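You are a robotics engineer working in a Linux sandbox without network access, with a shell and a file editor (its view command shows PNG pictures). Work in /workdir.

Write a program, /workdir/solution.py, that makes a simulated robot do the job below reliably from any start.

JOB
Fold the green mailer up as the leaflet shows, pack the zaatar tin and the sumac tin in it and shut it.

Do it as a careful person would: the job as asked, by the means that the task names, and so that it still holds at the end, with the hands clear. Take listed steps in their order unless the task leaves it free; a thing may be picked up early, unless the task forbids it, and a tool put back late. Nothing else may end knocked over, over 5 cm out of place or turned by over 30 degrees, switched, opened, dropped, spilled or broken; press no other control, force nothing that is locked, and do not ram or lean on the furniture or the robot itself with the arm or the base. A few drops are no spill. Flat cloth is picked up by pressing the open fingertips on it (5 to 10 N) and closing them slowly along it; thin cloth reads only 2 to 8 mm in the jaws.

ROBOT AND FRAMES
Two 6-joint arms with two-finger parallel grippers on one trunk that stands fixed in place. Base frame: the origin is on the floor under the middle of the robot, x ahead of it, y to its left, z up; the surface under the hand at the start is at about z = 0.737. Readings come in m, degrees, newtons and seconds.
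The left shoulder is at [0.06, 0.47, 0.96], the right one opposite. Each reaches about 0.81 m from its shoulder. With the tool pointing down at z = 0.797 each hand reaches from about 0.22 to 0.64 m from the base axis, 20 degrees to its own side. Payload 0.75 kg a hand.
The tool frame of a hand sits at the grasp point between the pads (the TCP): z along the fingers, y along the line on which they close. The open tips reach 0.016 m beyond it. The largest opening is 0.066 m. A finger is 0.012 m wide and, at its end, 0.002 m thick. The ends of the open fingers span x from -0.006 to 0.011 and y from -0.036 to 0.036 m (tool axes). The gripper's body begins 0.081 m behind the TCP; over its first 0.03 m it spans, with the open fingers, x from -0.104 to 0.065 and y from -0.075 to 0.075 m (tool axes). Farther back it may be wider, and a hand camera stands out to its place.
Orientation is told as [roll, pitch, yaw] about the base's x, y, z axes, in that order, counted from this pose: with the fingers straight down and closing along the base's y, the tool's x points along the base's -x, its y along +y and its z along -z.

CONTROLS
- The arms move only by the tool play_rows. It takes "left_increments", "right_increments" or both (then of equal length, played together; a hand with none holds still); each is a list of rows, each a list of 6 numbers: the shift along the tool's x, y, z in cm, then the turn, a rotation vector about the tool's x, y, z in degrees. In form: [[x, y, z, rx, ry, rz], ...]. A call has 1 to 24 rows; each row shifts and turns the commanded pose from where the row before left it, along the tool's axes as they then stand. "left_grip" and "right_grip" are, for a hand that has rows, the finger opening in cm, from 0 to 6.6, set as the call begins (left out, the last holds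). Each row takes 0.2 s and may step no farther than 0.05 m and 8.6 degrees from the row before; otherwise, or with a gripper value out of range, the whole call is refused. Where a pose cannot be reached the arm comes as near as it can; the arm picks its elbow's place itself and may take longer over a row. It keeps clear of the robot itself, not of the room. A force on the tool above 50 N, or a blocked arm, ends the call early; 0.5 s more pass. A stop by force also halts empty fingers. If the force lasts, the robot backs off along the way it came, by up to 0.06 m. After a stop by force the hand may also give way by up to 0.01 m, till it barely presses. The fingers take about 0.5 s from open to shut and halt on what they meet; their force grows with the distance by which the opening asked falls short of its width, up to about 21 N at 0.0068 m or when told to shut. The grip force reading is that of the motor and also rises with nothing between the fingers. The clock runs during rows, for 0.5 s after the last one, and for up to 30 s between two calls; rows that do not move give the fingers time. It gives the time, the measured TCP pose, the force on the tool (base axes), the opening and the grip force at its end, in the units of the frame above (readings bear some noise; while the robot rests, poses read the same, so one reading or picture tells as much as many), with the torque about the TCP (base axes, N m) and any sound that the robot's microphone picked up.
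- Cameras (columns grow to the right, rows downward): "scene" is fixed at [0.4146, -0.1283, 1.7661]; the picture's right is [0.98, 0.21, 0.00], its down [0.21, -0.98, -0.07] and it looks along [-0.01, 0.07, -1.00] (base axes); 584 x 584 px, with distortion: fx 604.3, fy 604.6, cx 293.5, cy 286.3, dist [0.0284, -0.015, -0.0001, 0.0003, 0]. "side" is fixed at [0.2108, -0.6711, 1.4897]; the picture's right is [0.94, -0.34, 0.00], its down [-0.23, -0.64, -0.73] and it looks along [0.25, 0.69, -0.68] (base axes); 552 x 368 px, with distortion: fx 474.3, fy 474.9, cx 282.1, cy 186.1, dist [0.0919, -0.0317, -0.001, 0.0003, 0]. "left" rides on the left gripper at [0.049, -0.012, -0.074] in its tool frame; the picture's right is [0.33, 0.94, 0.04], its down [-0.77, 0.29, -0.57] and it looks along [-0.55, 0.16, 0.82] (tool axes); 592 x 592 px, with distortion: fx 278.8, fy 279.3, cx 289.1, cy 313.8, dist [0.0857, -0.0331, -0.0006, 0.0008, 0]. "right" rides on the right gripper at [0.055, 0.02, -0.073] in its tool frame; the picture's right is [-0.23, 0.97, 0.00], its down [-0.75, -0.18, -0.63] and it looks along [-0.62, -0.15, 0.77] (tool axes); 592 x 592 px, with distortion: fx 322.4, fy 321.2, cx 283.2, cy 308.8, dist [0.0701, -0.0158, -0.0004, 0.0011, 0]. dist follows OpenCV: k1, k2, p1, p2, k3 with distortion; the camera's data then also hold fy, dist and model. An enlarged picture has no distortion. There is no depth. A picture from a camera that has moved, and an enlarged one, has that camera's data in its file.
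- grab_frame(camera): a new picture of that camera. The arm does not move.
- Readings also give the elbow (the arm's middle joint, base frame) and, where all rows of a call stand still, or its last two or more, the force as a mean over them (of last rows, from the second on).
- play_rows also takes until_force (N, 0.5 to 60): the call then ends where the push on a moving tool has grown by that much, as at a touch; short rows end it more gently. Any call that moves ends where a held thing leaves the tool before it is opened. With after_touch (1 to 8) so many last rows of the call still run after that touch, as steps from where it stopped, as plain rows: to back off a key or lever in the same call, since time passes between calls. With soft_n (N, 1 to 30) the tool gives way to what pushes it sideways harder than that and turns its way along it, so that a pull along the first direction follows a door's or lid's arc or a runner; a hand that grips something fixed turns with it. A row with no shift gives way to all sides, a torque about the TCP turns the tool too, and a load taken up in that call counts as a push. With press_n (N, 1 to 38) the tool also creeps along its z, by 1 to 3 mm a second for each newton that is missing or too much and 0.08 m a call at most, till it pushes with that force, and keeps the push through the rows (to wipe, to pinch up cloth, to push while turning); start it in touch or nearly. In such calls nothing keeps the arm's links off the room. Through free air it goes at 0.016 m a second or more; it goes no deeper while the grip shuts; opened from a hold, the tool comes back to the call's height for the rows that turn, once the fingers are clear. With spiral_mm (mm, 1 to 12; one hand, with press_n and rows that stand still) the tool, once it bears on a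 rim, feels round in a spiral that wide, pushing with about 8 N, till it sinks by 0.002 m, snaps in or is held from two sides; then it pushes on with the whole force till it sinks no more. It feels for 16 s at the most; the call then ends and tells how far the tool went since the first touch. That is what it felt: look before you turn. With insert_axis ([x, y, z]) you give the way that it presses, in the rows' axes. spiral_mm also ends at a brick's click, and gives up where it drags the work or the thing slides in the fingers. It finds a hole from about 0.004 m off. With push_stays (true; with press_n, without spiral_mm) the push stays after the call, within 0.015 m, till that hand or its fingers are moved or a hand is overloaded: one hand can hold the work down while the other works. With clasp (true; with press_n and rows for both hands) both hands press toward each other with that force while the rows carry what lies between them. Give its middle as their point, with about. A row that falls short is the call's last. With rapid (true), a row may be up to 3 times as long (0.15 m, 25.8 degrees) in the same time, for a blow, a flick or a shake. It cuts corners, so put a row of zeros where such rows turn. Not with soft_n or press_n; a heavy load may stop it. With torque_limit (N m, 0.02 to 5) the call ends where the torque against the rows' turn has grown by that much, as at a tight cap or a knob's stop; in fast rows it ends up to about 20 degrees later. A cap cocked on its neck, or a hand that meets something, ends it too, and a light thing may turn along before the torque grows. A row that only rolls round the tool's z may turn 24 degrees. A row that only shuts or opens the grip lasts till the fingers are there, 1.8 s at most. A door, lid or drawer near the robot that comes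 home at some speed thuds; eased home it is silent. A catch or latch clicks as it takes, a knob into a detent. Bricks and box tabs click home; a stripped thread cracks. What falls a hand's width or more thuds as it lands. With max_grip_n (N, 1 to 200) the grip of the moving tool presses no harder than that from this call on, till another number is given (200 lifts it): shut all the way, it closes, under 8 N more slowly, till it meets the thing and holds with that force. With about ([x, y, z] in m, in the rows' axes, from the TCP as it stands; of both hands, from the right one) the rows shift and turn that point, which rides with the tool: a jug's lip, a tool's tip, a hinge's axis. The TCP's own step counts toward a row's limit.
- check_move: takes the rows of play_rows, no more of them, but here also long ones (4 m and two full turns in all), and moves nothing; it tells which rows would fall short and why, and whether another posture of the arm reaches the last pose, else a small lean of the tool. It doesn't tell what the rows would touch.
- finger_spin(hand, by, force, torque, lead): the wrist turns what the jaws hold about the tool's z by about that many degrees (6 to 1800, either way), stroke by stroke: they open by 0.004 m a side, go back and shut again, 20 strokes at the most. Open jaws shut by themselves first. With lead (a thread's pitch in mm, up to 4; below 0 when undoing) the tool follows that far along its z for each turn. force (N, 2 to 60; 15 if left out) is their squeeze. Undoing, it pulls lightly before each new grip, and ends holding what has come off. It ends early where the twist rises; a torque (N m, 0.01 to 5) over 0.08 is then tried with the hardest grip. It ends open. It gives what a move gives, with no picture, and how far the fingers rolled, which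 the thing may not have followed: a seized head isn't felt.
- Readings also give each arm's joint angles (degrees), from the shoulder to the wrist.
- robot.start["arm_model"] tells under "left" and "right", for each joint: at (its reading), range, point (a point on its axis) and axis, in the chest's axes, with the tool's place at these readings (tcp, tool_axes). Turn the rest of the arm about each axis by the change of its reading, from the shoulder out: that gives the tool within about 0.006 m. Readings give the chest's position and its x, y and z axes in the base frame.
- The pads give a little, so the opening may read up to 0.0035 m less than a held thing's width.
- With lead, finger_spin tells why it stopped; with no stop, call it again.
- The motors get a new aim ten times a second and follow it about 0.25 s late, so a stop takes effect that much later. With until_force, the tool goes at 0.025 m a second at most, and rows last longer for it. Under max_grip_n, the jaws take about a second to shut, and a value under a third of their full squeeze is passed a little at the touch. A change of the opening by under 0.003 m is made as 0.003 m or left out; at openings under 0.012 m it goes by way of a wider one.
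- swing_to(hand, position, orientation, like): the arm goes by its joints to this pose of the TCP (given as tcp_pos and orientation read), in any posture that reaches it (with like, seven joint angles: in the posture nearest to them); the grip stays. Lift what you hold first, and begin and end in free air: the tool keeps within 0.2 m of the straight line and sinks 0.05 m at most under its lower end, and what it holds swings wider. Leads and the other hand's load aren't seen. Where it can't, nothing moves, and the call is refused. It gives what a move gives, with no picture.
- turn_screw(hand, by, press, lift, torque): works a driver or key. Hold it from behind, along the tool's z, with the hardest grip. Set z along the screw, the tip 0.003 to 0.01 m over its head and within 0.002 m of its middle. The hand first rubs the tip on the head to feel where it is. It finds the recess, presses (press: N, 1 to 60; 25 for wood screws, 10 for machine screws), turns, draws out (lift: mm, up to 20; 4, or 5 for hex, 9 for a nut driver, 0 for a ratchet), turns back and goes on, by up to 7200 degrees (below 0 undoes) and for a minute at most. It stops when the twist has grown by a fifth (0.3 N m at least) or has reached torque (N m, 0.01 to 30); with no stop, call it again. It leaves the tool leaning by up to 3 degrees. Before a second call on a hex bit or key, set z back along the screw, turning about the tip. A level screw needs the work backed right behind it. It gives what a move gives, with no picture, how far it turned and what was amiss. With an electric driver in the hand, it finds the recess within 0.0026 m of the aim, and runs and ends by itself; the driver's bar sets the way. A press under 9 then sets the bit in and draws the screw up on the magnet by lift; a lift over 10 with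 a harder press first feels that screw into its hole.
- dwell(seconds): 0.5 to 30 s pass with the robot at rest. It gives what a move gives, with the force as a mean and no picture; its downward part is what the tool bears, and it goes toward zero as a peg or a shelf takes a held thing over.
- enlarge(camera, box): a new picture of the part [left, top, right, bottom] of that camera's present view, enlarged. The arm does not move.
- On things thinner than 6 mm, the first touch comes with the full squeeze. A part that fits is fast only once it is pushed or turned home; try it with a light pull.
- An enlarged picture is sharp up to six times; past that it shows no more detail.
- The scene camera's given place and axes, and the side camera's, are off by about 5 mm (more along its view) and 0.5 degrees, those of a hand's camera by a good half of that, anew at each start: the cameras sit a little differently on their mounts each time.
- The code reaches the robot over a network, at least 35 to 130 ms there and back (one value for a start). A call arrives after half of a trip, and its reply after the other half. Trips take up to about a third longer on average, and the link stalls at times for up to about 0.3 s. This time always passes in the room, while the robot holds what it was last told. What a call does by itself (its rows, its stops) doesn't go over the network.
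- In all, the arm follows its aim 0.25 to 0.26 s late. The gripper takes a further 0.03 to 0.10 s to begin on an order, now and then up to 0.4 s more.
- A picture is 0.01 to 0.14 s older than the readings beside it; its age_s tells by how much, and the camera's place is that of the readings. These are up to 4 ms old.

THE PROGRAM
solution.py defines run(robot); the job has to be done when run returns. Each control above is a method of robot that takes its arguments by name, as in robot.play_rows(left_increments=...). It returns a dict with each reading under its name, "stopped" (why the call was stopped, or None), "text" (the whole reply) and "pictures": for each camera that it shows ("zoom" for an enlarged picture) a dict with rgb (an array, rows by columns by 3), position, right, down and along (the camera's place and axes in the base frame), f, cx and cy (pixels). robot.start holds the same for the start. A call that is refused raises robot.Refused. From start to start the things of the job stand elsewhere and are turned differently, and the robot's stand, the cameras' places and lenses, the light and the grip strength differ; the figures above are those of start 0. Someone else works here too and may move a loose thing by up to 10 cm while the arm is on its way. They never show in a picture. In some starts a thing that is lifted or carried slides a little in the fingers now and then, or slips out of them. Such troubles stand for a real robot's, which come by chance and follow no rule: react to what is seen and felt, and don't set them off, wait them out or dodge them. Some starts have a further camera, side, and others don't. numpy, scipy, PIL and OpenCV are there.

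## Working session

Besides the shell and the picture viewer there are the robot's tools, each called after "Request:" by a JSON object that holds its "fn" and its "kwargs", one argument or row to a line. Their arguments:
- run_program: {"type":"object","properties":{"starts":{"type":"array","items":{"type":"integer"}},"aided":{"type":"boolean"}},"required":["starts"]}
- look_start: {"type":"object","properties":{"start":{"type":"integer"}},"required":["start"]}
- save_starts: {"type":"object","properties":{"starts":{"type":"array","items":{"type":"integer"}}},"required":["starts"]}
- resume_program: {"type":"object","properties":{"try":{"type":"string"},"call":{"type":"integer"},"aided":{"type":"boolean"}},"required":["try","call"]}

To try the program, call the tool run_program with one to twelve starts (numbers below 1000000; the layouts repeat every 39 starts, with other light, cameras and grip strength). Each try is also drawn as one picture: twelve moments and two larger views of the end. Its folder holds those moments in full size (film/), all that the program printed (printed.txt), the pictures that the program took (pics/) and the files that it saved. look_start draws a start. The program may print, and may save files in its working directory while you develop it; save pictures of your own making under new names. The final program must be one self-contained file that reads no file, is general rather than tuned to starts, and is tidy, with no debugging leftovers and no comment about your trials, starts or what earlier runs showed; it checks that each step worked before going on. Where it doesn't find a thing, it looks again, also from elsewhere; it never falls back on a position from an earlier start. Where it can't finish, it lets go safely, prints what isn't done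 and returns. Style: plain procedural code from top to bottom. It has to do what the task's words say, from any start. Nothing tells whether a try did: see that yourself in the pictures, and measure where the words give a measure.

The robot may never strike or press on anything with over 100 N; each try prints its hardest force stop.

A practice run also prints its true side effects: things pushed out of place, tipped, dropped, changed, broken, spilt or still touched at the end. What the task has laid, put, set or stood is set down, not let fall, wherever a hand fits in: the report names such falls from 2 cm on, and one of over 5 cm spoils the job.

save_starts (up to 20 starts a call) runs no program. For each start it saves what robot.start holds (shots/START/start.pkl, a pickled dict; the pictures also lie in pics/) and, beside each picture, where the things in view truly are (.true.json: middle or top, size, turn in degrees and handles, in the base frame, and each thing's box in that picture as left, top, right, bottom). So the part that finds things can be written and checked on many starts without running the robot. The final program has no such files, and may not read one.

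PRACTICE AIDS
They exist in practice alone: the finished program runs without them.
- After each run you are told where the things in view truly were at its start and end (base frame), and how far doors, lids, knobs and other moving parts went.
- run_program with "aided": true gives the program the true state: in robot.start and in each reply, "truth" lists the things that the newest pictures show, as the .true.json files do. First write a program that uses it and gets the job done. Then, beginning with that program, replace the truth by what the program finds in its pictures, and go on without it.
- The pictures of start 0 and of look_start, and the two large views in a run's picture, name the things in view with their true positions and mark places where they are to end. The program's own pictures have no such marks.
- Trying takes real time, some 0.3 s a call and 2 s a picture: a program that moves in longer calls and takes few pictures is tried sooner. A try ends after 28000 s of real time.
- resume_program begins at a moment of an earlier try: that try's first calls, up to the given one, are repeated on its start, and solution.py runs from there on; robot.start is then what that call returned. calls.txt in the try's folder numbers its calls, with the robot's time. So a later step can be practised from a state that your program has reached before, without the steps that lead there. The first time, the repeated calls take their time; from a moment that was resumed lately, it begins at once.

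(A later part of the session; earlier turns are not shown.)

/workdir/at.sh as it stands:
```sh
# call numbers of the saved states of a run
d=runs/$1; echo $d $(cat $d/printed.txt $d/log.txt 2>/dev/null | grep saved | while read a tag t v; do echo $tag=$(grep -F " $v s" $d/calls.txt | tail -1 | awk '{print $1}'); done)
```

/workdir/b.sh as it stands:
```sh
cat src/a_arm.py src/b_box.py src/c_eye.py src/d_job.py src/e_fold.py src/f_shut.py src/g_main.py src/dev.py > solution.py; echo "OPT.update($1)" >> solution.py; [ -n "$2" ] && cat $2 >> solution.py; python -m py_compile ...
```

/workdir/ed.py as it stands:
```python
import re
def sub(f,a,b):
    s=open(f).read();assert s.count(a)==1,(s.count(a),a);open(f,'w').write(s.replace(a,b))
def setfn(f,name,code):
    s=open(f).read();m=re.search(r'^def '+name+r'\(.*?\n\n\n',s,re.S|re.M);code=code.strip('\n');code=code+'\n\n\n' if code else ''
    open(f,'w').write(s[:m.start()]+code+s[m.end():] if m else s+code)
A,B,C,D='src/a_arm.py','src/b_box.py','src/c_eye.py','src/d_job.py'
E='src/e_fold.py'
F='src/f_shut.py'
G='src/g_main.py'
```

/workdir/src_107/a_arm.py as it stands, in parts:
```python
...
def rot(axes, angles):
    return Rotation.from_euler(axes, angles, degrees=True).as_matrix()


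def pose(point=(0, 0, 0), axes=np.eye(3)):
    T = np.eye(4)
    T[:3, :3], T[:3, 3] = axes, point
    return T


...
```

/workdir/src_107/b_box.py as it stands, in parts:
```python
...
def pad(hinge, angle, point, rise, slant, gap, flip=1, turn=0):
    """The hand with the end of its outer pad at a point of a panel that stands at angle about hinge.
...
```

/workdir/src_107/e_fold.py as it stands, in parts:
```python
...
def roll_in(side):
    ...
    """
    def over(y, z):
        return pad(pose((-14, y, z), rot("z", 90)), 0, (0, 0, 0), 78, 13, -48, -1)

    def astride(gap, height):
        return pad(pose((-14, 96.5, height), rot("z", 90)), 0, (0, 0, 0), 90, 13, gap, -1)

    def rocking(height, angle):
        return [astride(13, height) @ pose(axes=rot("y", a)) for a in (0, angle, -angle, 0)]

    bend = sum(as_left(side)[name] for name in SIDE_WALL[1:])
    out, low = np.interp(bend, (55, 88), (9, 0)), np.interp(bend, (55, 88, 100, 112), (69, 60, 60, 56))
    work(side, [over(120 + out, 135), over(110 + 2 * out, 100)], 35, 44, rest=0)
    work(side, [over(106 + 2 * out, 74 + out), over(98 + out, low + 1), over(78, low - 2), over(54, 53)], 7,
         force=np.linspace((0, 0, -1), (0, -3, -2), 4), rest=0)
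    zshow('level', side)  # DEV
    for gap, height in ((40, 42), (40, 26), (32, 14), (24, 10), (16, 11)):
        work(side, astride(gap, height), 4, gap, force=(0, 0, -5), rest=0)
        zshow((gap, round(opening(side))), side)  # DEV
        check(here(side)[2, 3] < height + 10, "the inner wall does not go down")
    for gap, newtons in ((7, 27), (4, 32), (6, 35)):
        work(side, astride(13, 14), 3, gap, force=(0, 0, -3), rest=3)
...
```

```bash
cd /workdir && cat > tmp/e.py <<'EOF'
from ed import *
sub(E,'''    def over(y, z):
        return pad(pose((-14, y, z), rot("z", 90)), 0, (0, 0, 0), 78, 13, -48, -1)
''','''    def over(y, z, rise=68):  # leaning, so that the outer finger meets the wall below its crease
        return pad(pose((-14, y, z), rot("z", 90)), 0, (0, 0, 0), rise, 13, -48, -1)
''')
sub(E,'over(78, low - 2), over(54, 53)], 7,','over(78, low - 2), over(54, 53, 78)], 7,')
EOF
PYTHONPATH=. python tmp/e.py && python tmp/dryall.py -35 -110 2>&1 | tail -30; sh at.sh 107_start63; sh b.sh "stop=1,run='107_start108',first=10,last=10,talk=1"
```

```text
-35 lift_back_wall hold_down L [('body', (12.0))]
-35 lift_back_wall lift_back_wall L [('body', (12.0))]
-35 crease_back_wall push_over R [('lean', (1.0), [26.0, 59.0, 24.0, 26.0, 89.0, -51.0])]
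-35 fold_ears sweep_ear L [('body', (18.0))]
-35 fold_lid bend_tuck R [('q4', (123.0), (141.0))]
-35 push_box_aside push_box_aside L [('lean', (11.0), [-60.0, 79.0, 11.0, -14.0, 68.0, -147.0])]
-110 lift_back_wall hold_down L [('body', (12.0))]
-110 lift_back_wall lift_back_wall L [('body', (12.0))]
-110 fold_ears sweep_ear L [('body', (11.0))]
-110 fold_ears sweep_ear R [('q6', (184.0), (255.0)), ('lean', (1.0), [23.0, 20.0, 127.0, 40.0, 32.0, -176.0])]
-110 lift_side_wall prise_up R [('q6', (192.0), (215.0))]
-110 lift_side_wall bear R [('q6', (193.0), (193.0))]
-110 lock_side_wall hold_ears L [('q4', (-121.0), (-112.0))]
-110 lock_side_wall roll_in R [('q6', (169.0), (249.0)), ('lean', (2.0), [25.0, 5.0, 125.0, 28.0, 33.0, -178.0])]
-110 lock_side_wall lock_side_wall L [('q4', (-121.0), (-107.0))]
-110 lock_side_wall iron_top L [('q4', (-123.0), (-111.0))]
-110 fold_lid bend_tuck R [('q4', (123.0), (141.0))]
-110 push_box_aside push_box_aside L [('lean', (11.0), [-60.0, 79.0, 11.0, -14.0, 68.0, -147.0])]
runs/107_start63 s1=144 s2=209 s3=288 s4=373 s5=456 s6=487 s7=551 s8=598 s9=788 s10=847 s11=907 s12=926 s13=965 s14=1006 s15=1087 s16=1116 s17=1126
```

Request:
{"fn": "resume_program", "kwargs": {
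  "try": "107_start108",
  "call": 788,
  "aided": true
}}

```text
start 108: the program ran to its end; ended at 919 s after 63 calls; force stops 0; side effects: tin board was pushed out of place; parcel front is still touched; picture: runs/108_start108/film.png
truly, at the start (base frame, m): green mailer middle [0.329, -0.273, 0.736], turned -103.0 degrees; zaatar tin middle [0.321, 0.085, 0.76], turned -26.0 degrees; green mailer inside top [0.333, -0.274, 0.738], turned -103.0 degrees; sumac tin middle [0.425, 0.053, 0.76], turned 80.0 degrees; green mailer right outer wall middle [0.302, -0.391, 0.736], turned to -0.0 degrees (shut 90.0, open 0.0); green mailer right wall top middle [0.295, -0.421, 0.736], turned to 0.0 degrees (shut 90.0, open 0.0); green mailer right back ear middle [0.387, -0.405, 0.736], turned to 0.0 degrees (shut 90.0, open 0.0); green mailer right front ear middle [0.22, -0.367, 0.736], turned to -0.0 degrees (shut 90.0, open 0.0); green mailer back wall middle [0.414, -0.293, 0.736], turned to -0.0 degrees (shut 90.0, open 0.0); green mailer left inner wall middle [0.37, -0.096, 0.736], turned to 0.0 degrees (shut 90.0, open 0.0); green mailer front wall middle [0.245, -0.254, 0.736], turned to 0.0 degrees (shut 90.0, open 0.0); green mailer left front ear middle [0.272, -0.141, 0.736], turned to -0.0 degrees (shut 90.0, open 0.0); green mailer right inner wall middle [0.289, -0.451, 0.736], turned to 0.0 degrees (shut 90.0, open 0.0); narrow beech board middle [0.369, 0.089, 0.74], turned -105.0 degrees; green mailer left wall top middle [0.363, -0.125, 0.736], turned to 0.0 degrees (shut 90.0, open 0.0); green mailer left outer wall middle [0.356, -0.155, 0.736], turned to -0.0 degrees (shut 90.0, open 0.0)
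truly, at the end (base frame, m): green mailer middle [0.376, -0.03, 0.736], turned -89.0 degrees; zaatar tin middle [0.328, 0.309, 0.76], turned -39.0 degrees; green mailer inside top [0.38, -0.03, 0.738], turned -89.0 degrees; sumac tin middle [0.422, 0.255, 0.76], turned 67.0 degrees; green mailer right front ear middle [0.345, -0.12, 0.763], turned to 89.5 degrees (shut 90.0, open 0.0); green mailer front wall middle [0.317, -0.031, 0.764], turned to 89.7 degrees (shut 90.0, open 0.0); green mailer right inner wall middle [0.378, -0.116, 0.765], turned to 90.2 degrees (shut 90.0, open 0.0); green mailer right wall top middle [0.378, -0.12, 0.792], turned to 89.1 degrees (shut 90.0, open 0.0); green mailer right outer wall middle [0.378, -0.123, 0.764], turned to 89.5 degrees (shut 90.0, open 0.0); green mailer right back ear middle [0.411, -0.119, 0.763], turned to 89.5 degrees (shut 90.0, open 0.0); green mailer left lid wing middle [0.433, 0.074, 0.851], turned to 0.0 degrees (shut 90.0, open 0.0); green mailer left wall top middle [0.374, 0.061, 0.792], turned to 82.5 degrees (shut 90.0, open 0.0); green mailer back wall middle [0.435, -0.028, 0.764], turned to 89.3 degrees (shut 90.0, open 0.0); green mailer right lid wing middle [0.437, -0.131, 0.851], turned to 1.3 degrees (shut 90.0, open 0.0); green mailer left outer wall middle [0.374, 0.064, 0.764], turned to 89.5 degrees (shut 90.0, open 0.0); green mailer left inner wall middle [0.374, 0.057, 0.765], turned to 96.7 degrees (shut 90.0, open 0.0)
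truly, parts that move: green mailer right outer wall turns from 90 (shut) to 0 (open) degrees: -0 at the start, -0 to 90.5 on the way, 89.5 at the end; green mailer right wall top turns from 90 (shut) to 0 (open) degrees: 0 at the start, -0.1 to 91.7 on the way, 89.1 at the end; green mailer right back ear turns from 90 (shut) to 0 (open) degrees: 0 at the start, -1.3 to 165.4 on the way, 89.5 at the end; green mailer right front ear turns from 90 (shut) to 0 (open) degrees: -0 at the start, -0 to 172 on the way, 89.5 at the end; green mailer back wall turns from 90 (shut) to 0 (open) degrees: -0 at the start, -0 to 92.3 on the way, 89.3 at the end; green mailer left inner wall turns from 90 (shut) to 0 (open) degrees: 0 at the start, 0 to 109.8 on the way, 96.7 at the end; green mailer front wall turns from 90 (shut) to 0 (open) degrees: 0 at the start, 0 to 90.4 on the way, 89.7 at the end; green mailer left front ear turns from 90 (shut) to 0 (open) degrees: -0 at the start, -0 to 170.5 on the way, 89.5 at the end
L32 topL=11/1 innerL=28/39 fearL=85/89 54
laid Le[1,-2,3]F[-3,5,4] box[-5,8,-2,1,0] outerL=90 topL=8 innerL=57 fearL=90
(12, np.float64(62.6)) Le[-12,-6,-4]F[-2,2,12]  topL=12 innerL=90
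(24, np.float64(62.0)) Le[-12,-4,-3]F[0,0,26]  topL=22 innerL=85
(32, np.float64(56.1)) Le[-13,1,-6]F[5,-3,29]  outerL=82 topL=87 innerL=26 fearL=89
(39, np.float64(56.2)) Le[-13,2,-5]F[5,-6,41] 
L33 outerL=50 topL=46 innerL=43/47 fearL=84/89 ERR[ 0.2  2.6 -0.2]t0 83
level Le[-1,-2,0]F[-4,8,2] box[-3,8,-2,1,0] outerL=90 topL=49 innerL=50
(40, 40) Le[-1,1,-3]F[-3,7,2]  outerL=88 topL=62 innerL=60
(40, 40) Le[-1,2,-4]F[1,-1,3]  outerL=86 topL=70 innerL=70
(32, 31) Le[0,1,-3]F[0,0,4]  outerL=89 topL=78 innerL=77
(24, 24) Le[0,1,-1]F[4,-8,-2]  topL=76 innerL=87
(16, 17) Le[0,-1,-2]F[5,-10,0]  innerL=93
('shut', 8.6) Le[-1,2,-4]F[3,-6,-2] box[-4,8,-2,1,0] outerL=90 topL=70 innerL=110
(16, 0, 8.6, 10) Le[-1,2,1]F[-1,2,20]  topL=75 innerL=105 fearL=90
SOUND {'heard': 'click, click'}
(27, 0, 8.8, 7) Le[-1,2,-2]F[3,0,24]  back=89 topL=80 innerL=100 heard: click, click
up Le[1,-1,2]F[0,-1,-4] box[-3,8,-1,1,1] front=90
pressed Le[-1,1,-5]F[6,-4,16] box[-3,8,-2,1,0] topL=82 innerL=97
L34 outerL=85/90 topL=86/82 innerL=102/97 fearL=84/90 ERR[ 0.3  4.1 -0.4]t0 108
```

```bash
cd /workdir && sh b.sh "stop=1,run='107_start63',first=8,last=8,talk=1"
```

```text
(no output)
```

Request:
{"fn": "resume_program", "kwargs": {
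  "try": "107_start63",
  "call": 598,
  "aided": true
}}

```text
start 63: the program ran to its end; ended at 751 s after 107 calls; force stops 0; side effects: tin board was pushed out of place; picture: runs/109_start63/film.png
truly, at the start (base frame, m): green mailer middle [0.341, -0.036, 0.748], turned -39.0 degrees; zaatar tin middle [0.26, 0.318, 0.771], turned -7.0 degrees; green mailer inside top [0.343, -0.033, 0.75], turned -39.0 degrees; sumac tin middle [0.225, 0.217, 0.771], turned 160.0 degrees; green mailer front wall middle [0.287, -0.104, 0.748], turned to 0.0 degrees (shut 90.0, open 0.0); green mailer back wall middle [0.395, 0.031, 0.748], turned to -0.0 degrees (shut 90.0, open 0.0); green mailer right outer wall middle [0.435, -0.112, 0.748], turned to -0.0 degrees (shut 90.0, open 0.0); green mailer right front ear middle [0.378, -0.175, 0.748], turned to -0.0 degrees (shut 90.0, open 0.0); green mailer left lid wing middle [0.369, 0.162, 0.748], turned to 0.0 degrees (shut 90.0, open 0.0); green mailer left outer wall middle [0.246, 0.039, 0.748], turned to -0.0 degrees (shut 90.0, open 0.0); green mailer right wall top middle [0.459, -0.131, 0.748], turned to 0.0 degrees (shut 90.0, open 0.0); green mailer right back ear middle [0.485, -0.042, 0.748], turned to 0.0 degrees (shut 90.0, open 0.0); green mailer left front ear middle [0.197, -0.03, 0.748], turned to -0.0 degrees (shut 90.0, open 0.0); green mailer tuck flap middle [0.499, 0.161, 0.748], turned to -0.0 degrees (shut 90.0, open 0.0); green mailer left back ear middle [0.304, 0.103, 0.748], turned to 0.0 degrees (shut 90.0, open 0.0); green mailer left wall top middle [0.222, 0.059, 0.748], turned to 0.0 degrees (shut 90.0, open 0.0)
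truly, at the end (base frame, m): green mailer middle [0.382, -0.042, 0.748], turned -90.0 degrees; zaatar tin middle [0.353, 0.41, 0.771], turned -5.0 degrees; green mailer inside top [0.386, -0.042, 0.75], turned -90.0 degrees; sumac tin middle [0.323, 0.307, 0.771], turned 162.0 degrees; green mailer right lid wing middle [0.446, -0.145, 0.862], turned to 1.4 degrees (shut 90.0, open 0.0); green mailer left lid wing middle [0.446, 0.06, 0.862], turned to 1.0 degrees (shut 90.0, open 0.0); green mailer right wall top middle [0.382, -0.133, 0.803], turned to 86.4 degrees (shut 90.0, open 0.0); green mailer right outer wall middle [0.382, -0.136, 0.776], turned to 89.5 degrees (shut 90.0, open 0.0); green mailer left front ear middle [0.349, 0.047, 0.775], turned to 90.7 degrees (shut 90.0, open 0.0); green mailer right front ear middle [0.348, -0.132, 0.775], turned to 89.5 degrees (shut 90.0, open 0.0); green mailer right inner wall middle [0.382, -0.129, 0.777], turned to 92.8 degrees (shut 90.0, open 0.0); green mailer right back ear middle [0.417, -0.132, 0.776], turned to 89.5 degrees (shut 90.0, open 0.0); green mailer left back ear middle [0.417, 0.049, 0.776], turned to 85.8 degrees (shut 90.0, open 0.0); green mailer tuck flap middle [0.449, -0.042, 0.942], turned to 0.7 degrees (shut 90.0, open 0.0); green mailer lid middle [0.446, -0.042, 0.86], turned to 0.6 degrees (shut 90.0, open 0.0); green mailer left wall top middle [0.382, 0.11, 0.749], turned to -0.2 degrees (shut 90.0, open 0.0)
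truly, parts that move: green mailer front wall turns from 90 (shut) to 0 (open) degrees: 0 at the start, 0 to 90 on the way, 88.2 at the end; green mailer back wall turns from 90 (shut) to 0 (open) degrees: -0 at the start, -1.4 to 92.3 on the way, 87.2 at the end; green mailer right outer wall turns from 90 (shut) to 0 (open) degrees: -0 at the start, -0.5 to 90.5 on the way, 89.5 at the end; green mailer right front ear turns from 90 (shut) to 0 (open) degrees: -0 at the start, -0 to 172 on the way, 89.5 at the end; green mailer left lid wing turns from 90 (shut) to 0 (open) degrees: 0 at the start, 0 to 1.2 on the way, 1 at the end; green mailer left outer wall turns from 90 (shut) to 0 (open) degrees: -0 at the start, -0.4 to 0.5 on the way, 0.5 at the end; green mailer right wall top turns from 90 (shut) to 0 (open) degrees: 0 at the start, -0.2 to 92.4 on the way, 86.4 at the end; green mailer right back ear turns from 90 (shut) to 0 (open) degrees: 0 at the start, -1.2 to 170.6 on the way, 89.5 at the end
L26 topR=7/3 41
on Le[-3,0,-2]F[-5,3,8] box[-1,-3,-2,0,0] bearL=87 outerR=45 innerR=41 bearR=89
drawn Le[-1,3,-2]F[7,-2,13]  back=84 fearL=94 bearL=93
pressed Le[-2,3,-2]F[4,-2,24]  back=86
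L27 front=89 back=85 bearL=86/92 topR=7/3 ERR[-1.  -2.9 -0.6]t0 33
laid Re[1,6,2]F[-3,-4,5] box[-3,-3,-2,0,0] front=90 fearL=93 outerR=90 topR=9 innerR=63 bearR=90
('upright', 4, 23.099999999999998) Le[-2,2,-1]F[-2,3,24] 
(12, np.float64(64.1)) Re[-9,7,-3]F[-4,-4,14]  front=88 topR=15 innerR=87
(24, np.float64(59.9)) Re[-9,5,-5]F[1,-2,23]  outerR=87 topR=65 innerR=54 bearR=90
(32, np.float64(57.2)) Re[-9,1,-5]F[2,1,34]  outerR=84 topR=92 innerR=18 fearR=90
(39, np.float64(57.2)) Re[-9,1,-4]F[5,4,42]  innerR=17 fearR=89
L28 fearL=90/94 bearL=87/93 outerR=49? topR=46/50 innerR=51/44 ERR[-1.3 -3.5 -0.6]t0 44
level Re[-1,3,-1]F[-5,-8,1] box[-3,-5,-2,0,0] back=87 fearL=94 outerR=90 topR=55 innerR=48 fearR=90
(40, 40) Re[0,1,-3]F[-4,-6,2] box[-3,-4,-2,0,0] topR=66 innerR=55
(40, 40) Re[0,0,-3]F[1,1,4]  outerR=89 topR=75 innerR=64
(32, 31) Re[1,-1,-3]F[0,-1,4]  topR=84 innerR=72 fearR=91
(24, 23) Re[1,0,-1]F[0,2,11]  bearL=94 outerR=90 topR=85 innerR=78
(16, 17) Re[1,1,-1]F[5,7,-4]  outerR=89 topR=76 innerR=95 fearR=89
('shut', 8.8) Re[1,-1,-4]F[5,6,-8]  outerR=90 topR=72 innerR=108
(16, 0, 8.8, 7) Re[1,-1,-3]F[2,0,16]  topR=80 innerR=101
SOUND {'heard': 'click, click'}
(27, 0, 8.8, 1) Re[0,-1,-5]F[3,-1,22]  heard: click, click
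up Re[2,3,-1]F[0,0,-5] box[-4,-4,-2,0,0] fearL=95 innerR=100
pressed Re[-1,0,-4]F[4,2,16]  topR=86 innerR=93
L29 fearL=90/95 bearL=87/94 outerR=89 topR=89 innerR=102? ERR[-0.2 -2.5  0. ]t0 81
L30 fearL=90 bearL=86 topR=90/86 [1, -3, 1] 55
```

```bash
cd /workdir && cat src/c_eye.py
```

```text
# ---------------------------------------------------------------- seeing

FAR = 590  # x beyond which the hands have no work


def stated_pose(picture):
    U, _, V = np.linalg.svd(np.c_[picture["right"], picture["down"], picture["along"]])
    return pose(np.array(picture["position"]) * 1000, U @ V)


def project(picture, points, camera=None):
    """Pixels of points in the base frame."""
    camera = picture["pose"] if camera is None else camera
    seen = (np.asarray(points) - camera[:3, 3]) @ camera[:3, :3]
    return seen[..., :2] / np.maximum(seen[..., 2:], 1) * picture["f"] + (picture["cx"], picture["cy"])


def prepared(picture, camera):
    """The picture with its camera's pose, smoothed and freed of distortion."""
    f, cx, cy = picture["f"], picture["cx"], picture["cy"]
    lens, ideal = (np.array([[f, 0, cx], [0, fy, cy], [0, 0, 1]]) for fy in (picture.get("fy", f), f))
    maps = cv2.initUndistortRectifyMap(lens, np.array(picture.get("dist", [0.0] * 5)), None, ideal,
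                                       picture["rgb"].shape[1::-1], cv2.CV_32F)
    smooth = cv2.GaussianBlur(picture["rgb"].astype(np.float32), (0, 0), 0.7)
    return dict(picture, pose=camera, smooth=cv2.remap(smooth, *maps, cv2.INTER_LINEAR, borderValue=[np.nan] * 3))


def camera_pose(stance, trueing=None):
    """Where a hand's camera was, by the joints' offsets and the camera's seat as given or as known by now."""
    side, readings, bracket = stance
    offsets, mount = (S["offsets"][side], S["mount"][side]) if trueing is None else trueing
    return forward(side, readings + offsets) @ bracket @ twist(mount)


def hand_picture(side):
    picture = S["robot"].grab_frame(camera=HAND[side])["pictures"][HAND[side]]
    stance = side, inverse(side, read_pose(side)), np.linalg.inv(read_pose(side)) @ stated_pose(picture)
    picture = prepared(dict(picture, side=side, stance=stance), camera_pose(stance))
    return {**picture, **card_evidence(picture)}


def room_picture(name="scene"):
    picture = S["robot"].grab_frame(camera=name)["pictures"][name]
    return prepared(picture, S["mount"].get(name, pose()) @ stated_pose(picture))


def colours(picture, pixels):
    """The colours at these pixels; NaN outside the picture."""
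    where = [pixels[..., 1], pixels[..., 0]]
    return np.stack([map_coordinates(picture["smooth"][..., i], where, order=1, cval=np.nan) for i in range(3)], -1)


def greenness(rgb):
    return (rgb[..., 1] - rgb[..., 0]) / (rgb[..., 1] + rgb[..., 0] + 20)


def top_view(picture, height, xs, ys):
    """The picture laid on a level plane: rows follow xs, columns ys (base frame)."""
    x, y = np.meshgrid(xs, ys, indexing="ij")
    return colours(picture, project(picture, np.stack([x, y, np.full(x.shape, height)], -1)))


def corners(name, angles):
    outline = np.array(PANELS[name][3])
    return apply(panel(name, angles), np.c_[outline, np.zeros(len(outline))])


def rim_points(name, spacing=4):
    """Points along a panel's edges and the edges' directions there, in the panel's frame."""
    outline = np.array([(x, y, 0) for x, y in PANELS[name][3]])
    points, directions = [], []
    for a, b in zip(outline, np.roll(outline, -1, 0)):
        count = int(np.linalg.norm(b - a) / spacing)
        points += [a + (b - a) * (i + 0.5) / count for i in range(count)]
        directions += [(b - a) / np.linalg.norm(b - a)] * count
    return np.array(points), np.array(directions)


def match_outline(picture, camera, box, angles, radius):
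    """Seeks the mailer's outline within radius pixels of where the model has it.

    Gives the model's points (mailer's frame), the pixels found for them and the outline's normals there.
    """
    mask = np.zeros(picture["rgb"].shape[:2], np.uint8)
    points, normals = [], []
    for name in PANELS:
        rim, directions = rim_points(name)
        T = panel(name, angles)
        faces = [apply(T, rim + (0, 0, z)) for z in (-CARD / 2, CARD / 2)]
        low, high = (project(picture, apply(box, face), camera) for face in faces)
        middle, ahead, inward = (project(picture, apply(box @ T, rim + d), camera)
                                 for d in (0, directions, np.cross((0, 0, 1), directions)))
        normal = (ahead - middle)[:, ::-1] * (1, -1)
        normal *= (np.sign(((middle - inward) * normal).sum(1)) / (np.linalg.norm(normal, axis=1) + 1e-9))[:, None]
        points.append(np.where(((high - low) * normal).sum(1)[:, None] > 0, faces[1], faces[0]))
        normals.append(normal)
        cv2.fillPoly(mask, [np.clip(middle, -3000, 3000).round().astype(np.int32)], 1)
    points, normals = np.vstack(points), np.vstack(normals)
    pixels = project(picture, apply(box, points), camera)
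    free = sum(map_coordinates(mask, (pixels + normals * d).T[::-1], order=0, cval=1) for d in (2, 5, 9)) == 0
    points, normals, pixels = points[free], normals[free], pixels[free]

    steps = np.arange(-radius - 5, radius + 5.1, 0.5)
    rgb = colours(picture, pixels[:, None] + normals[:, None] * steps[:, None])
    red, green = rgb[..., 0], greenness(rgb)
    plausible = (green[:, :-20] > 0.07) & (green[:, 16:-4] < green[:, :-20] - 0.06) & (green[:, 16:-4] < 0.06)
    rise = np.nan_to_num(np.where(plausible, red[:, 12:-8] - red[:, 8:-12], 0))
    near_peak = abs(np.arange(rise.shape[1]) - rise.argmax(1)[:, None]) <= 4
    weight = np.maximum(rise - 0.5 * rise.max(1)[:, None], 0) * near_peak
    found = pixels + normals * (weight @ steps[10:-10] / (weight.sum(1) + 1e-9))[:, None]
    good = rise.max(1) > 6
    return points[good], found[good], normals[good]


def fit_camera(picture, box, radii):
    """The camera's pose that fits the flat blank, the information matrix of that fit and its good points."""
    camera = picture["pose"]
    for radius in radii:
        points, found, normals = match_outline(picture, camera, box, {}, radius)
        points = apply(box, points)

        def misses(x):
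            return np.r_[((project(picture, points, camera @ twist(x)) - found) * normals).sum(1), x * radius / 100]

        fit = least_squares(misses, np.zeros(6), loss="cauchy", f_scale=max(0.5, radius / 5), max_nfev=15)
        camera = camera @ twist(fit.x)
    return camera, fit.jac.T @ fit.jac, (abs(fit.fun) < 1).sum()


def level(x):
    return pose(x[:3], rot("z", x[3]))


def fit_box(pictures, box, angles, radii=(16, 8, 4, 3)):
    """The mailer's place on the table that fits these pictures, and the number of good points."""
    for radius in radii:
        matches = [(picture, *match_outline(picture, picture["pose"], box, angles, radius)) for picture in pictures]

        def misses(x):
            T = box @ level((x[0], x[1], 0, x[2]))
            return np.concatenate([((project(picture, apply(T, points)) - found) * normals).sum(1)
                                   for picture, points, found, normals in matches] + [x / 5])

        fit = least_squares(misses, np.zeros(3), loss="cauchy", f_scale=max(0.7, radius / 5))
        box = box @ level((fit.x[0], fit.x[1], 0, fit.x[2]))
    return box, (abs(fit.fun) < 1.5).sum()


def seek_blank(picture, height):
    """The best match of the flat blank's shape among the green in a picture, and its score (1 is perfect)."""
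    cell, half = 5, 64
    xs, ys = np.arange(-200, 950, cell), np.arange(-900, 700, cell)
    green = np.nan_to_num(np.clip((greenness(top_view(picture, height, xs, ys)) - 0.08) / 0.05, -1, 1))
    best = (-1, None)
    for turn in range(-90, 91, 3):
        shape = np.zeros((2 * half + 1,) * 2, np.float32)
        for name in PANELS:
            outline = (corners(name, {}) @ rot("z", turn).T)[:, 1::-1] / cell + half
            cv2.fillPoly(shape, [outline.round().astype(np.int32)], 1)
        template = 2 * shape - cv2.dilate(shape, np.ones((11, 11)))
        _, score, _, (j, i) = cv2.minMaxLoc(cv2.matchTemplate(green.astype(np.float32), template, cv2.TM_CCORR))
        if score / abs(template).sum() > best[0]:
            best = (score / abs(template).sum(), level((xs[i + half], ys[j + half], height, turn)))
    return fit_box([picture], best[1], {}, (8, 4, 3))[0], best[0]


def solve_calibration(views):
    """Finds the joints' offsets, the hand cameras' seats and the blank's place from views of the blank."""
    box = S["box"]
    for view in views:
        plain = camera_pose(view["stance"], np.zeros((2, 6)))
        slack = np.array([difference(plain, camera_pose(view["stance"], (d, np.zeros(6)))) for d in np.eye(6) * 0.08])
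        view["whiten"] = np.linalg.inv(np.linalg.cholesky(slack.T @ slack + 2 * np.linalg.inv(view["information"])))

    def misses(x):
        placed, own = box @ level(x[24:]), dict(zip(HAND, x[:24].reshape(2, 2, 6)))
        return np.concatenate([view["whiten"] @ difference(placed @ view["seen"], camera_pose(view["stance"], own[view["side"]]))
                               for view in views] + [x / ([1, 1, 1, 2, 2, 3, 3, 3, 3, 0.4, 0.4, 0.4] * 2 + [30] * 4)])

    fit = least_squares(misses, np.zeros(28), loss="soft_l1", f_scale=2)
    for side, own in ((1, fit.x[:12]), (-1, fit.x[12:24])):
        S["offsets"][side], S["mount"][side] = own.reshape(2, 6)
        S["aim"][side] = forward(side, joints(side))
    S["box"] = box @ level(fit.x[24:])
    return np.median(abs(fit.fun))


def ring_middle(picture, near, least=0.3):
    """The middle of a label's white ring close to near (base frame), or None unless at least that share of one shows."""
    xs, ys = (near[i] + np.arange(-40, 40.1, 0.5) for i in (0, 1))
    pale = np.nan_to_num(np.log(top_view(picture, near[2], xs, ys).min(2) + 30), nan=4.5)
    slope = np.gradient(cv2.GaussianBlur(pale, (0, 0), 1))
    slope = (slope / (np.hypot(*slope) + 0.03)).astype(np.float32)
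    spokes, best = np.mgrid[-60:61, -60:61].astype(np.float32) / 2, (least, None)
    for radius in np.arange(17, 27, 0.5):
        ring = abs(np.hypot(*spokes) - radius) < 0.5
        fit = sum(cv2.matchTemplate(slope[k], spokes[k] * ring, cv2.TM_CCORR) for k in (0, 1))
        _, peak, _, (j, i) = cv2.minMaxLoc(fit / ring.sum() / radius)
        if peak > best[0]:
            best = (peak, np.array([xs[i + 60], ys[j + 60], near[2]]))
    return best[1]


def seek_tin(picture, name, near, reach):
    """The middle of a tin's top within reach of near (base frame), or None if it does not show."""
    cell = 2
    xs, ys = (near[i] + np.arange(-reach - 44, reach + 45, cell) for i in (0, 1))
    rgb = top_view(picture, near[2], xs, ys)
    tint = -greenness(rgb) if name == "sumac" else np.minimum(greenness(rgb), greenness(rgb[..., ::-1]) - 0.08)
    tint = np.nan_to_num(tint).astype(np.float32)
    x, y = np.mgrid[-22:23, -22:23] * cell
    out, quarter = np.hypot(x, y), (x > 0) + 2 * (y > 0)

    def means(region):
        return [cv2.filter2D(tint, -1, (region & (quarter == i)) / (region & (quarter == i)).sum()) for i in range(4)]

    score = np.min(means((out > 9) & (out < 22)), 0) - np.sort(means((out > 34) & (out < 44)), 0)[2]
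    score[xs > FAR] = 0
    for _ in range(4):
        _, peak, _, (j, i) = cv2.minMaxLoc(score)
        if peak < (0.12 if name == "sumac" else 0.04):
            break
        middle = ring_middle(picture, (xs[i], ys[j], near[2]), 0.45 if reach > 50 else 0.3)
        if middle is not None:
            return middle
        cv2.circle(score, (j, i), 15, 0, -1)
    return None


def best_pair(at, gains, sizes, margin):
    """The indices of the two edges with the most gain that lie a fitting size apart, each beyond margin from 0."""
    size = at - at[:, None]
    allowed = (size > sizes[0]) & (size < sizes[1]) & (at > margin) & (at[:, None] < -margin)
    return np.unravel_index(np.where(allowed, gains, -np.inf).argmax(), size.shape)


def seek_board(picture, covered):
    """The board that lies under these points (base frame): its pose, its length and width, and how clear its outline is."""
    xs, ys = np.arange(-165, 166), np.arange(-110, 111)
    grid = np.stack(np.meshgrid(xs, ys, 0, indexing="ij"), -1)[:, :, 0]
    best = (None, None, -1)
    for turn in np.arange(-90, 90, 1.5):
        frame = level((*np.mean(covered, 0), turn))
        margins = apply(np.linalg.inv(frame), covered).max(0) + 12
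        if margins[1] > 55:
            continue
        rgb = colours(picture, project(picture, apply(frame, grid)))
        rgb = np.where((greenness(rgb) < 0.06)[..., None], np.log(rgb + 20), np.nan)
        edges = []
        for change, stretch in zip(np.gradient(rgb, axis=(0, 1)), ((21, 1), (1, 21))):
            sharp = np.linalg.norm(cv2.blur(np.clip(np.nan_to_num(change), -0.03, 0.03), stretch), axis=2) / 0.052
            edges.append(np.where(np.isnan(change[..., 0]), 0, sharp - 0.27))
        sides = edges[1][95:-95].sum(0)
        right, left = best_pair(ys, sides + sides[:, None], (98, 124), margins[1])
        ends, along = edges[0][:, right:left].sum(1), edges[1][:, [right, left]].sum(1).cumsum()
        gains = ends + along + (ends - along)[:, None]
        near, far = best_pair(xs, gains, (183, 228), margins[0])
        if gains[near, far] / 400 > best[2]:
            middle = (xs[near] + xs[far]) / 2, (ys[right] + ys[left]) / 2, 0
            best = (frame @ pose(middle), np.array([far - near, left - right]), gains[near, far] / 400)
    return best


def hands_mask(picture, tins):
    """Marks where the fingers, the other hand and the tins with these tops may hide things."""
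    mask = np.zeros(picture["rgb"].shape[:2], np.uint8)
    solids = [top + [(33 * cos(a), 33 * sin(a), z) for a in range(0, 360, 30) for z in (0, -TIN)] for top in tins]
    for side in HAND:
        gap = opening(side) / 2
        # Each part tapers from one section (x from, x to, y from, y to, z) to another.
        parts = [((-8, 8, g * (gap - 2), g * (gap + 4), 2), (-28, 26, g * (gap - 2), g * (gap + 24), -66)) for g in HAND]
        if side != picture.get("side"):
            parts += [((-28, 26, -gap - 24, gap + 24, -60), (-38, 34, -78, 78, -88)),
                      ((-38, 34, -78, 78, -84), (-38, 34, -78, 78, -116)),
                      ((-70, 68, -34, 34, -76), (-115, 40, -34, 34, -105)),
                      ((-115, 68, -34, 34, -100), (-115, 40, -34, 34, -155)),
                      ((-40, 40, -40, 40, -110), (-40, 40, -40, 40, -250))]
        for part in parts:
            points = [(x, y, cut[4]) for cut in np.linspace(*part, 12) for x in cut[:2] for y in cut[2:4]]
            solids.append(apply(S["box"] @ here(side), points))
    for points in solids:
        points = points[apply(np.linalg.inv(picture["pose"]), points)[:, 2] > 8]
        if len(points):
            cv2.fillConvexPoly(mask, cv2.convexHull(project(picture, points).round().astype(np.int32)), 1)
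    return mask


def card_evidence(picture):
    """How much of each pixel shows the card's green, where that can be told, and how far to trust green there.

    Green that shows against the far part of the table may as well be a drawing on the leaflet.
    """
    green = greenness(picture["smooth"])
    green, free = np.nan_to_num(green), (hands_mask(picture, S["tins"].values()) == 0) & np.isfinite(green)
    card, rest = np.median(np.r_[green[free & (green > 0.11)], 0.2]), np.median(np.r_[green[free & (green < 0.08)], 0])
    card = np.clip(0.5 + (green - 0.5 * card - 0.3 * rest) / (0.6 * card), 0, 1)
    a, b, c = np.cross((FAR, 0, S["table"]) - picture["pose"][:3, 3], (0, 1, 0)) @ picture["pose"][:3, :3]
    row, column = np.indices(green.shape)
    far = a * (column - picture["cx"]) + b * (row - picture["cy"]) + c * picture["f"] > 0
    return dict(card=np.float32(card), free=free, trust=np.float32(np.where(far, 0.3, 1)))


def card_model():
    """Points along the cut edges, with their panels and directions, and a raster of each panel."""
    frames, rasters = panels({}), np.zeros((len(PANELS), 256, 256), np.uint8)
    for raster, name in zip(rasters, PANELS):
        cv2.fillPoly(raster, [np.round(np.add(PANELS[name][3], 128)).astype(np.int32)], 1)
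    rims = []
    for i, name in enumerate(PANELS):
        for point, direction in zip(*rim_points(name, 2)):
            joined = [other for other in PANELS if name in (other, PANELS[other][0])]
            if all(abs(apply(np.linalg.inv(frames[other]) @ frames[name], point)[0]) > 0.5 for other in joined):
                rims.append((i, (*point, 1), direction))
    return *map(np.array, zip(*rims)), rasters


def drawn(picture, box, angles):
    """The green that the mailer, placed and folded so, would show in a picture: its faces, but not its cut edges."""
    owner, points, directions, rasters = S["model"]
    frames = box @ np.array([*panels(angles).values()][1:])
    covered = np.zeros(picture["rgb"].shape[:2], np.uint8)
    for T, (*_, outline) in zip(frames, PANELS.values()):
        pixels = project(picture, apply(T, [(x, y, z) for x, y in outline for z in (-1.2, 1.2)]))
        cv2.fillConvexPoly(covered, cv2.convexHull((np.clip(pixels, -3000, 3000) * 16).astype(np.int32)), 1, shift=4)

    points = (frames[owner] @ points[..., None])[:, :3, 0]
    outward = np.cross((frames[owner, :3, :3] @ directions[..., None])[..., 0], frames[owner, :3, 2])
    eye = picture["pose"][:3, 3]
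    depth = np.maximum((points - eye) @ picture["pose"][:3, 2], 60)
    area = 2 * CARD * ((eye - points) * outward).sum(1) * picture["f"] ** 2 / depth**3
    points, area = (points + outward * 0.5)[area > 0], area[area > 0]
    local = (np.vstack([eye, points]) - frames[:, None, :3, 3]) @ frames[:, :3, :3]
    part = local[:, :1, 2] / (local[:, :1, 2] - local[:, 1:, 2] + 1e-9)
    hit = np.clip(local[:, :1] + (local[:, 1:] - local[:, :1]) * part[..., None] + 128.5, 0, 255).astype(int)
    hidden = (rasters[np.arange(len(frames))[:, None], hit[..., 1], hit[..., 0]] & (part > 0) & (part < 0.985)).any(0)
    pixels, green = project(picture, points).round().astype(int), covered.astype(np.float32)
    shown = ~hidden & ((pixels >= 0) & (pixels < green.shape[::-1])).all(1)
    np.subtract.at(green, (pixels[shown, 1], pixels[shown, 0]), area[shown])
    return green


def fit_mailer(pictures, loose):
    """The mailer's place and creases that fit the pictures, and the misfit; the loose creases may stand anywhere."""
    names = list(PANELS)[1:]
    known = np.array([S["angles"].get(name, 0) for name in names])
    # The unknowns: the creases' changes, the mailer's shift and turn, and a small shift of each camera.
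    slack = [0.1 if name in S["locked"] else 25 if name in loose and name[0] != "top" else 2 for name in names]
    slack = np.r_[slack, 4, 4, 2, [0.7] * 2 * len(pictures)]
    unit = dict(zip(names, np.eye(len(slack))))
    beyond = {"lid": "tuck", ("outer", 1): ("inner", 1), ("outer", -1): ("inner", -1)}  # creases that are sought together

    def state(x):
        return S["box"] @ level(np.insert(x[len(names):], 2, 0)), dict(zip(names, known + x[:len(names)]))

    def misses(x, blur=2):
        (box, angles), parts = state(x), [x / slack]
        for picture, slip in zip(pictures, x[len(names) + 3:].reshape(-1, 2)):
            miss = (drawn(picture, shifted(box, *picture["pose"][:3, :2] @ slip), angles) - picture["card"]) * picture["free"]
            miss = np.maximum(miss, miss * picture["trust"])
            for _ in range(blur):
                miss = cv2.pyrDown(miss) * 2
            parts.append(miss.ravel() / 2)
        return np.concatenate(parts)

    def best(candidates, blur=2):
        return min(candidates, key=lambda x: (misses(x, blur) ** 2).sum())

    def refined(x, blur):
        slopes = np.array([misses(x + d, blur) - misses(x - d, blur) for d in np.eye(len(x))]) / 2
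        step = np.linalg.solve(slopes @ slopes.T, slopes @ misses(x, blur))
        return best([x - part * step for part in (0, 0.5, 1, 2, 4)], blur)

    x = np.zeros(len(slack))
    strides = np.eye(len(x))[len(names):len(names) + 3] * [[1], [1], [0.4]]
    for stride in (32,) * 5 + (16,) * 3:
        x = best([x, *(x + stride * strides), *(x - stride * strides)], 4)
    for blurs in ((3, 3), (3, 2, 2, 2)):
        for name in loose:
            turns, bends = np.arange(0, 112, 3), [0]
            if name in beyond:
                turns, bends = turns[:32:2], [unit[beyond[name]] * a for a in range(-60, 61, 12)]
            x = best([x] + [x + unit[name] * (a - state(x)[1][name]) + bend for a in turns for bend in bends])
        for blur in blurs:
            x = refined(x, blur)
    for picture in pictures:  # other green things, like the leaflet's drawings, are no misfit
        picture["free"] &= cv2.dilate(drawn(picture, *state(x)), np.ones((61, 61))) > 0
    return *state(x), (misses(x) ** 2).sum() / len(pictures)
```

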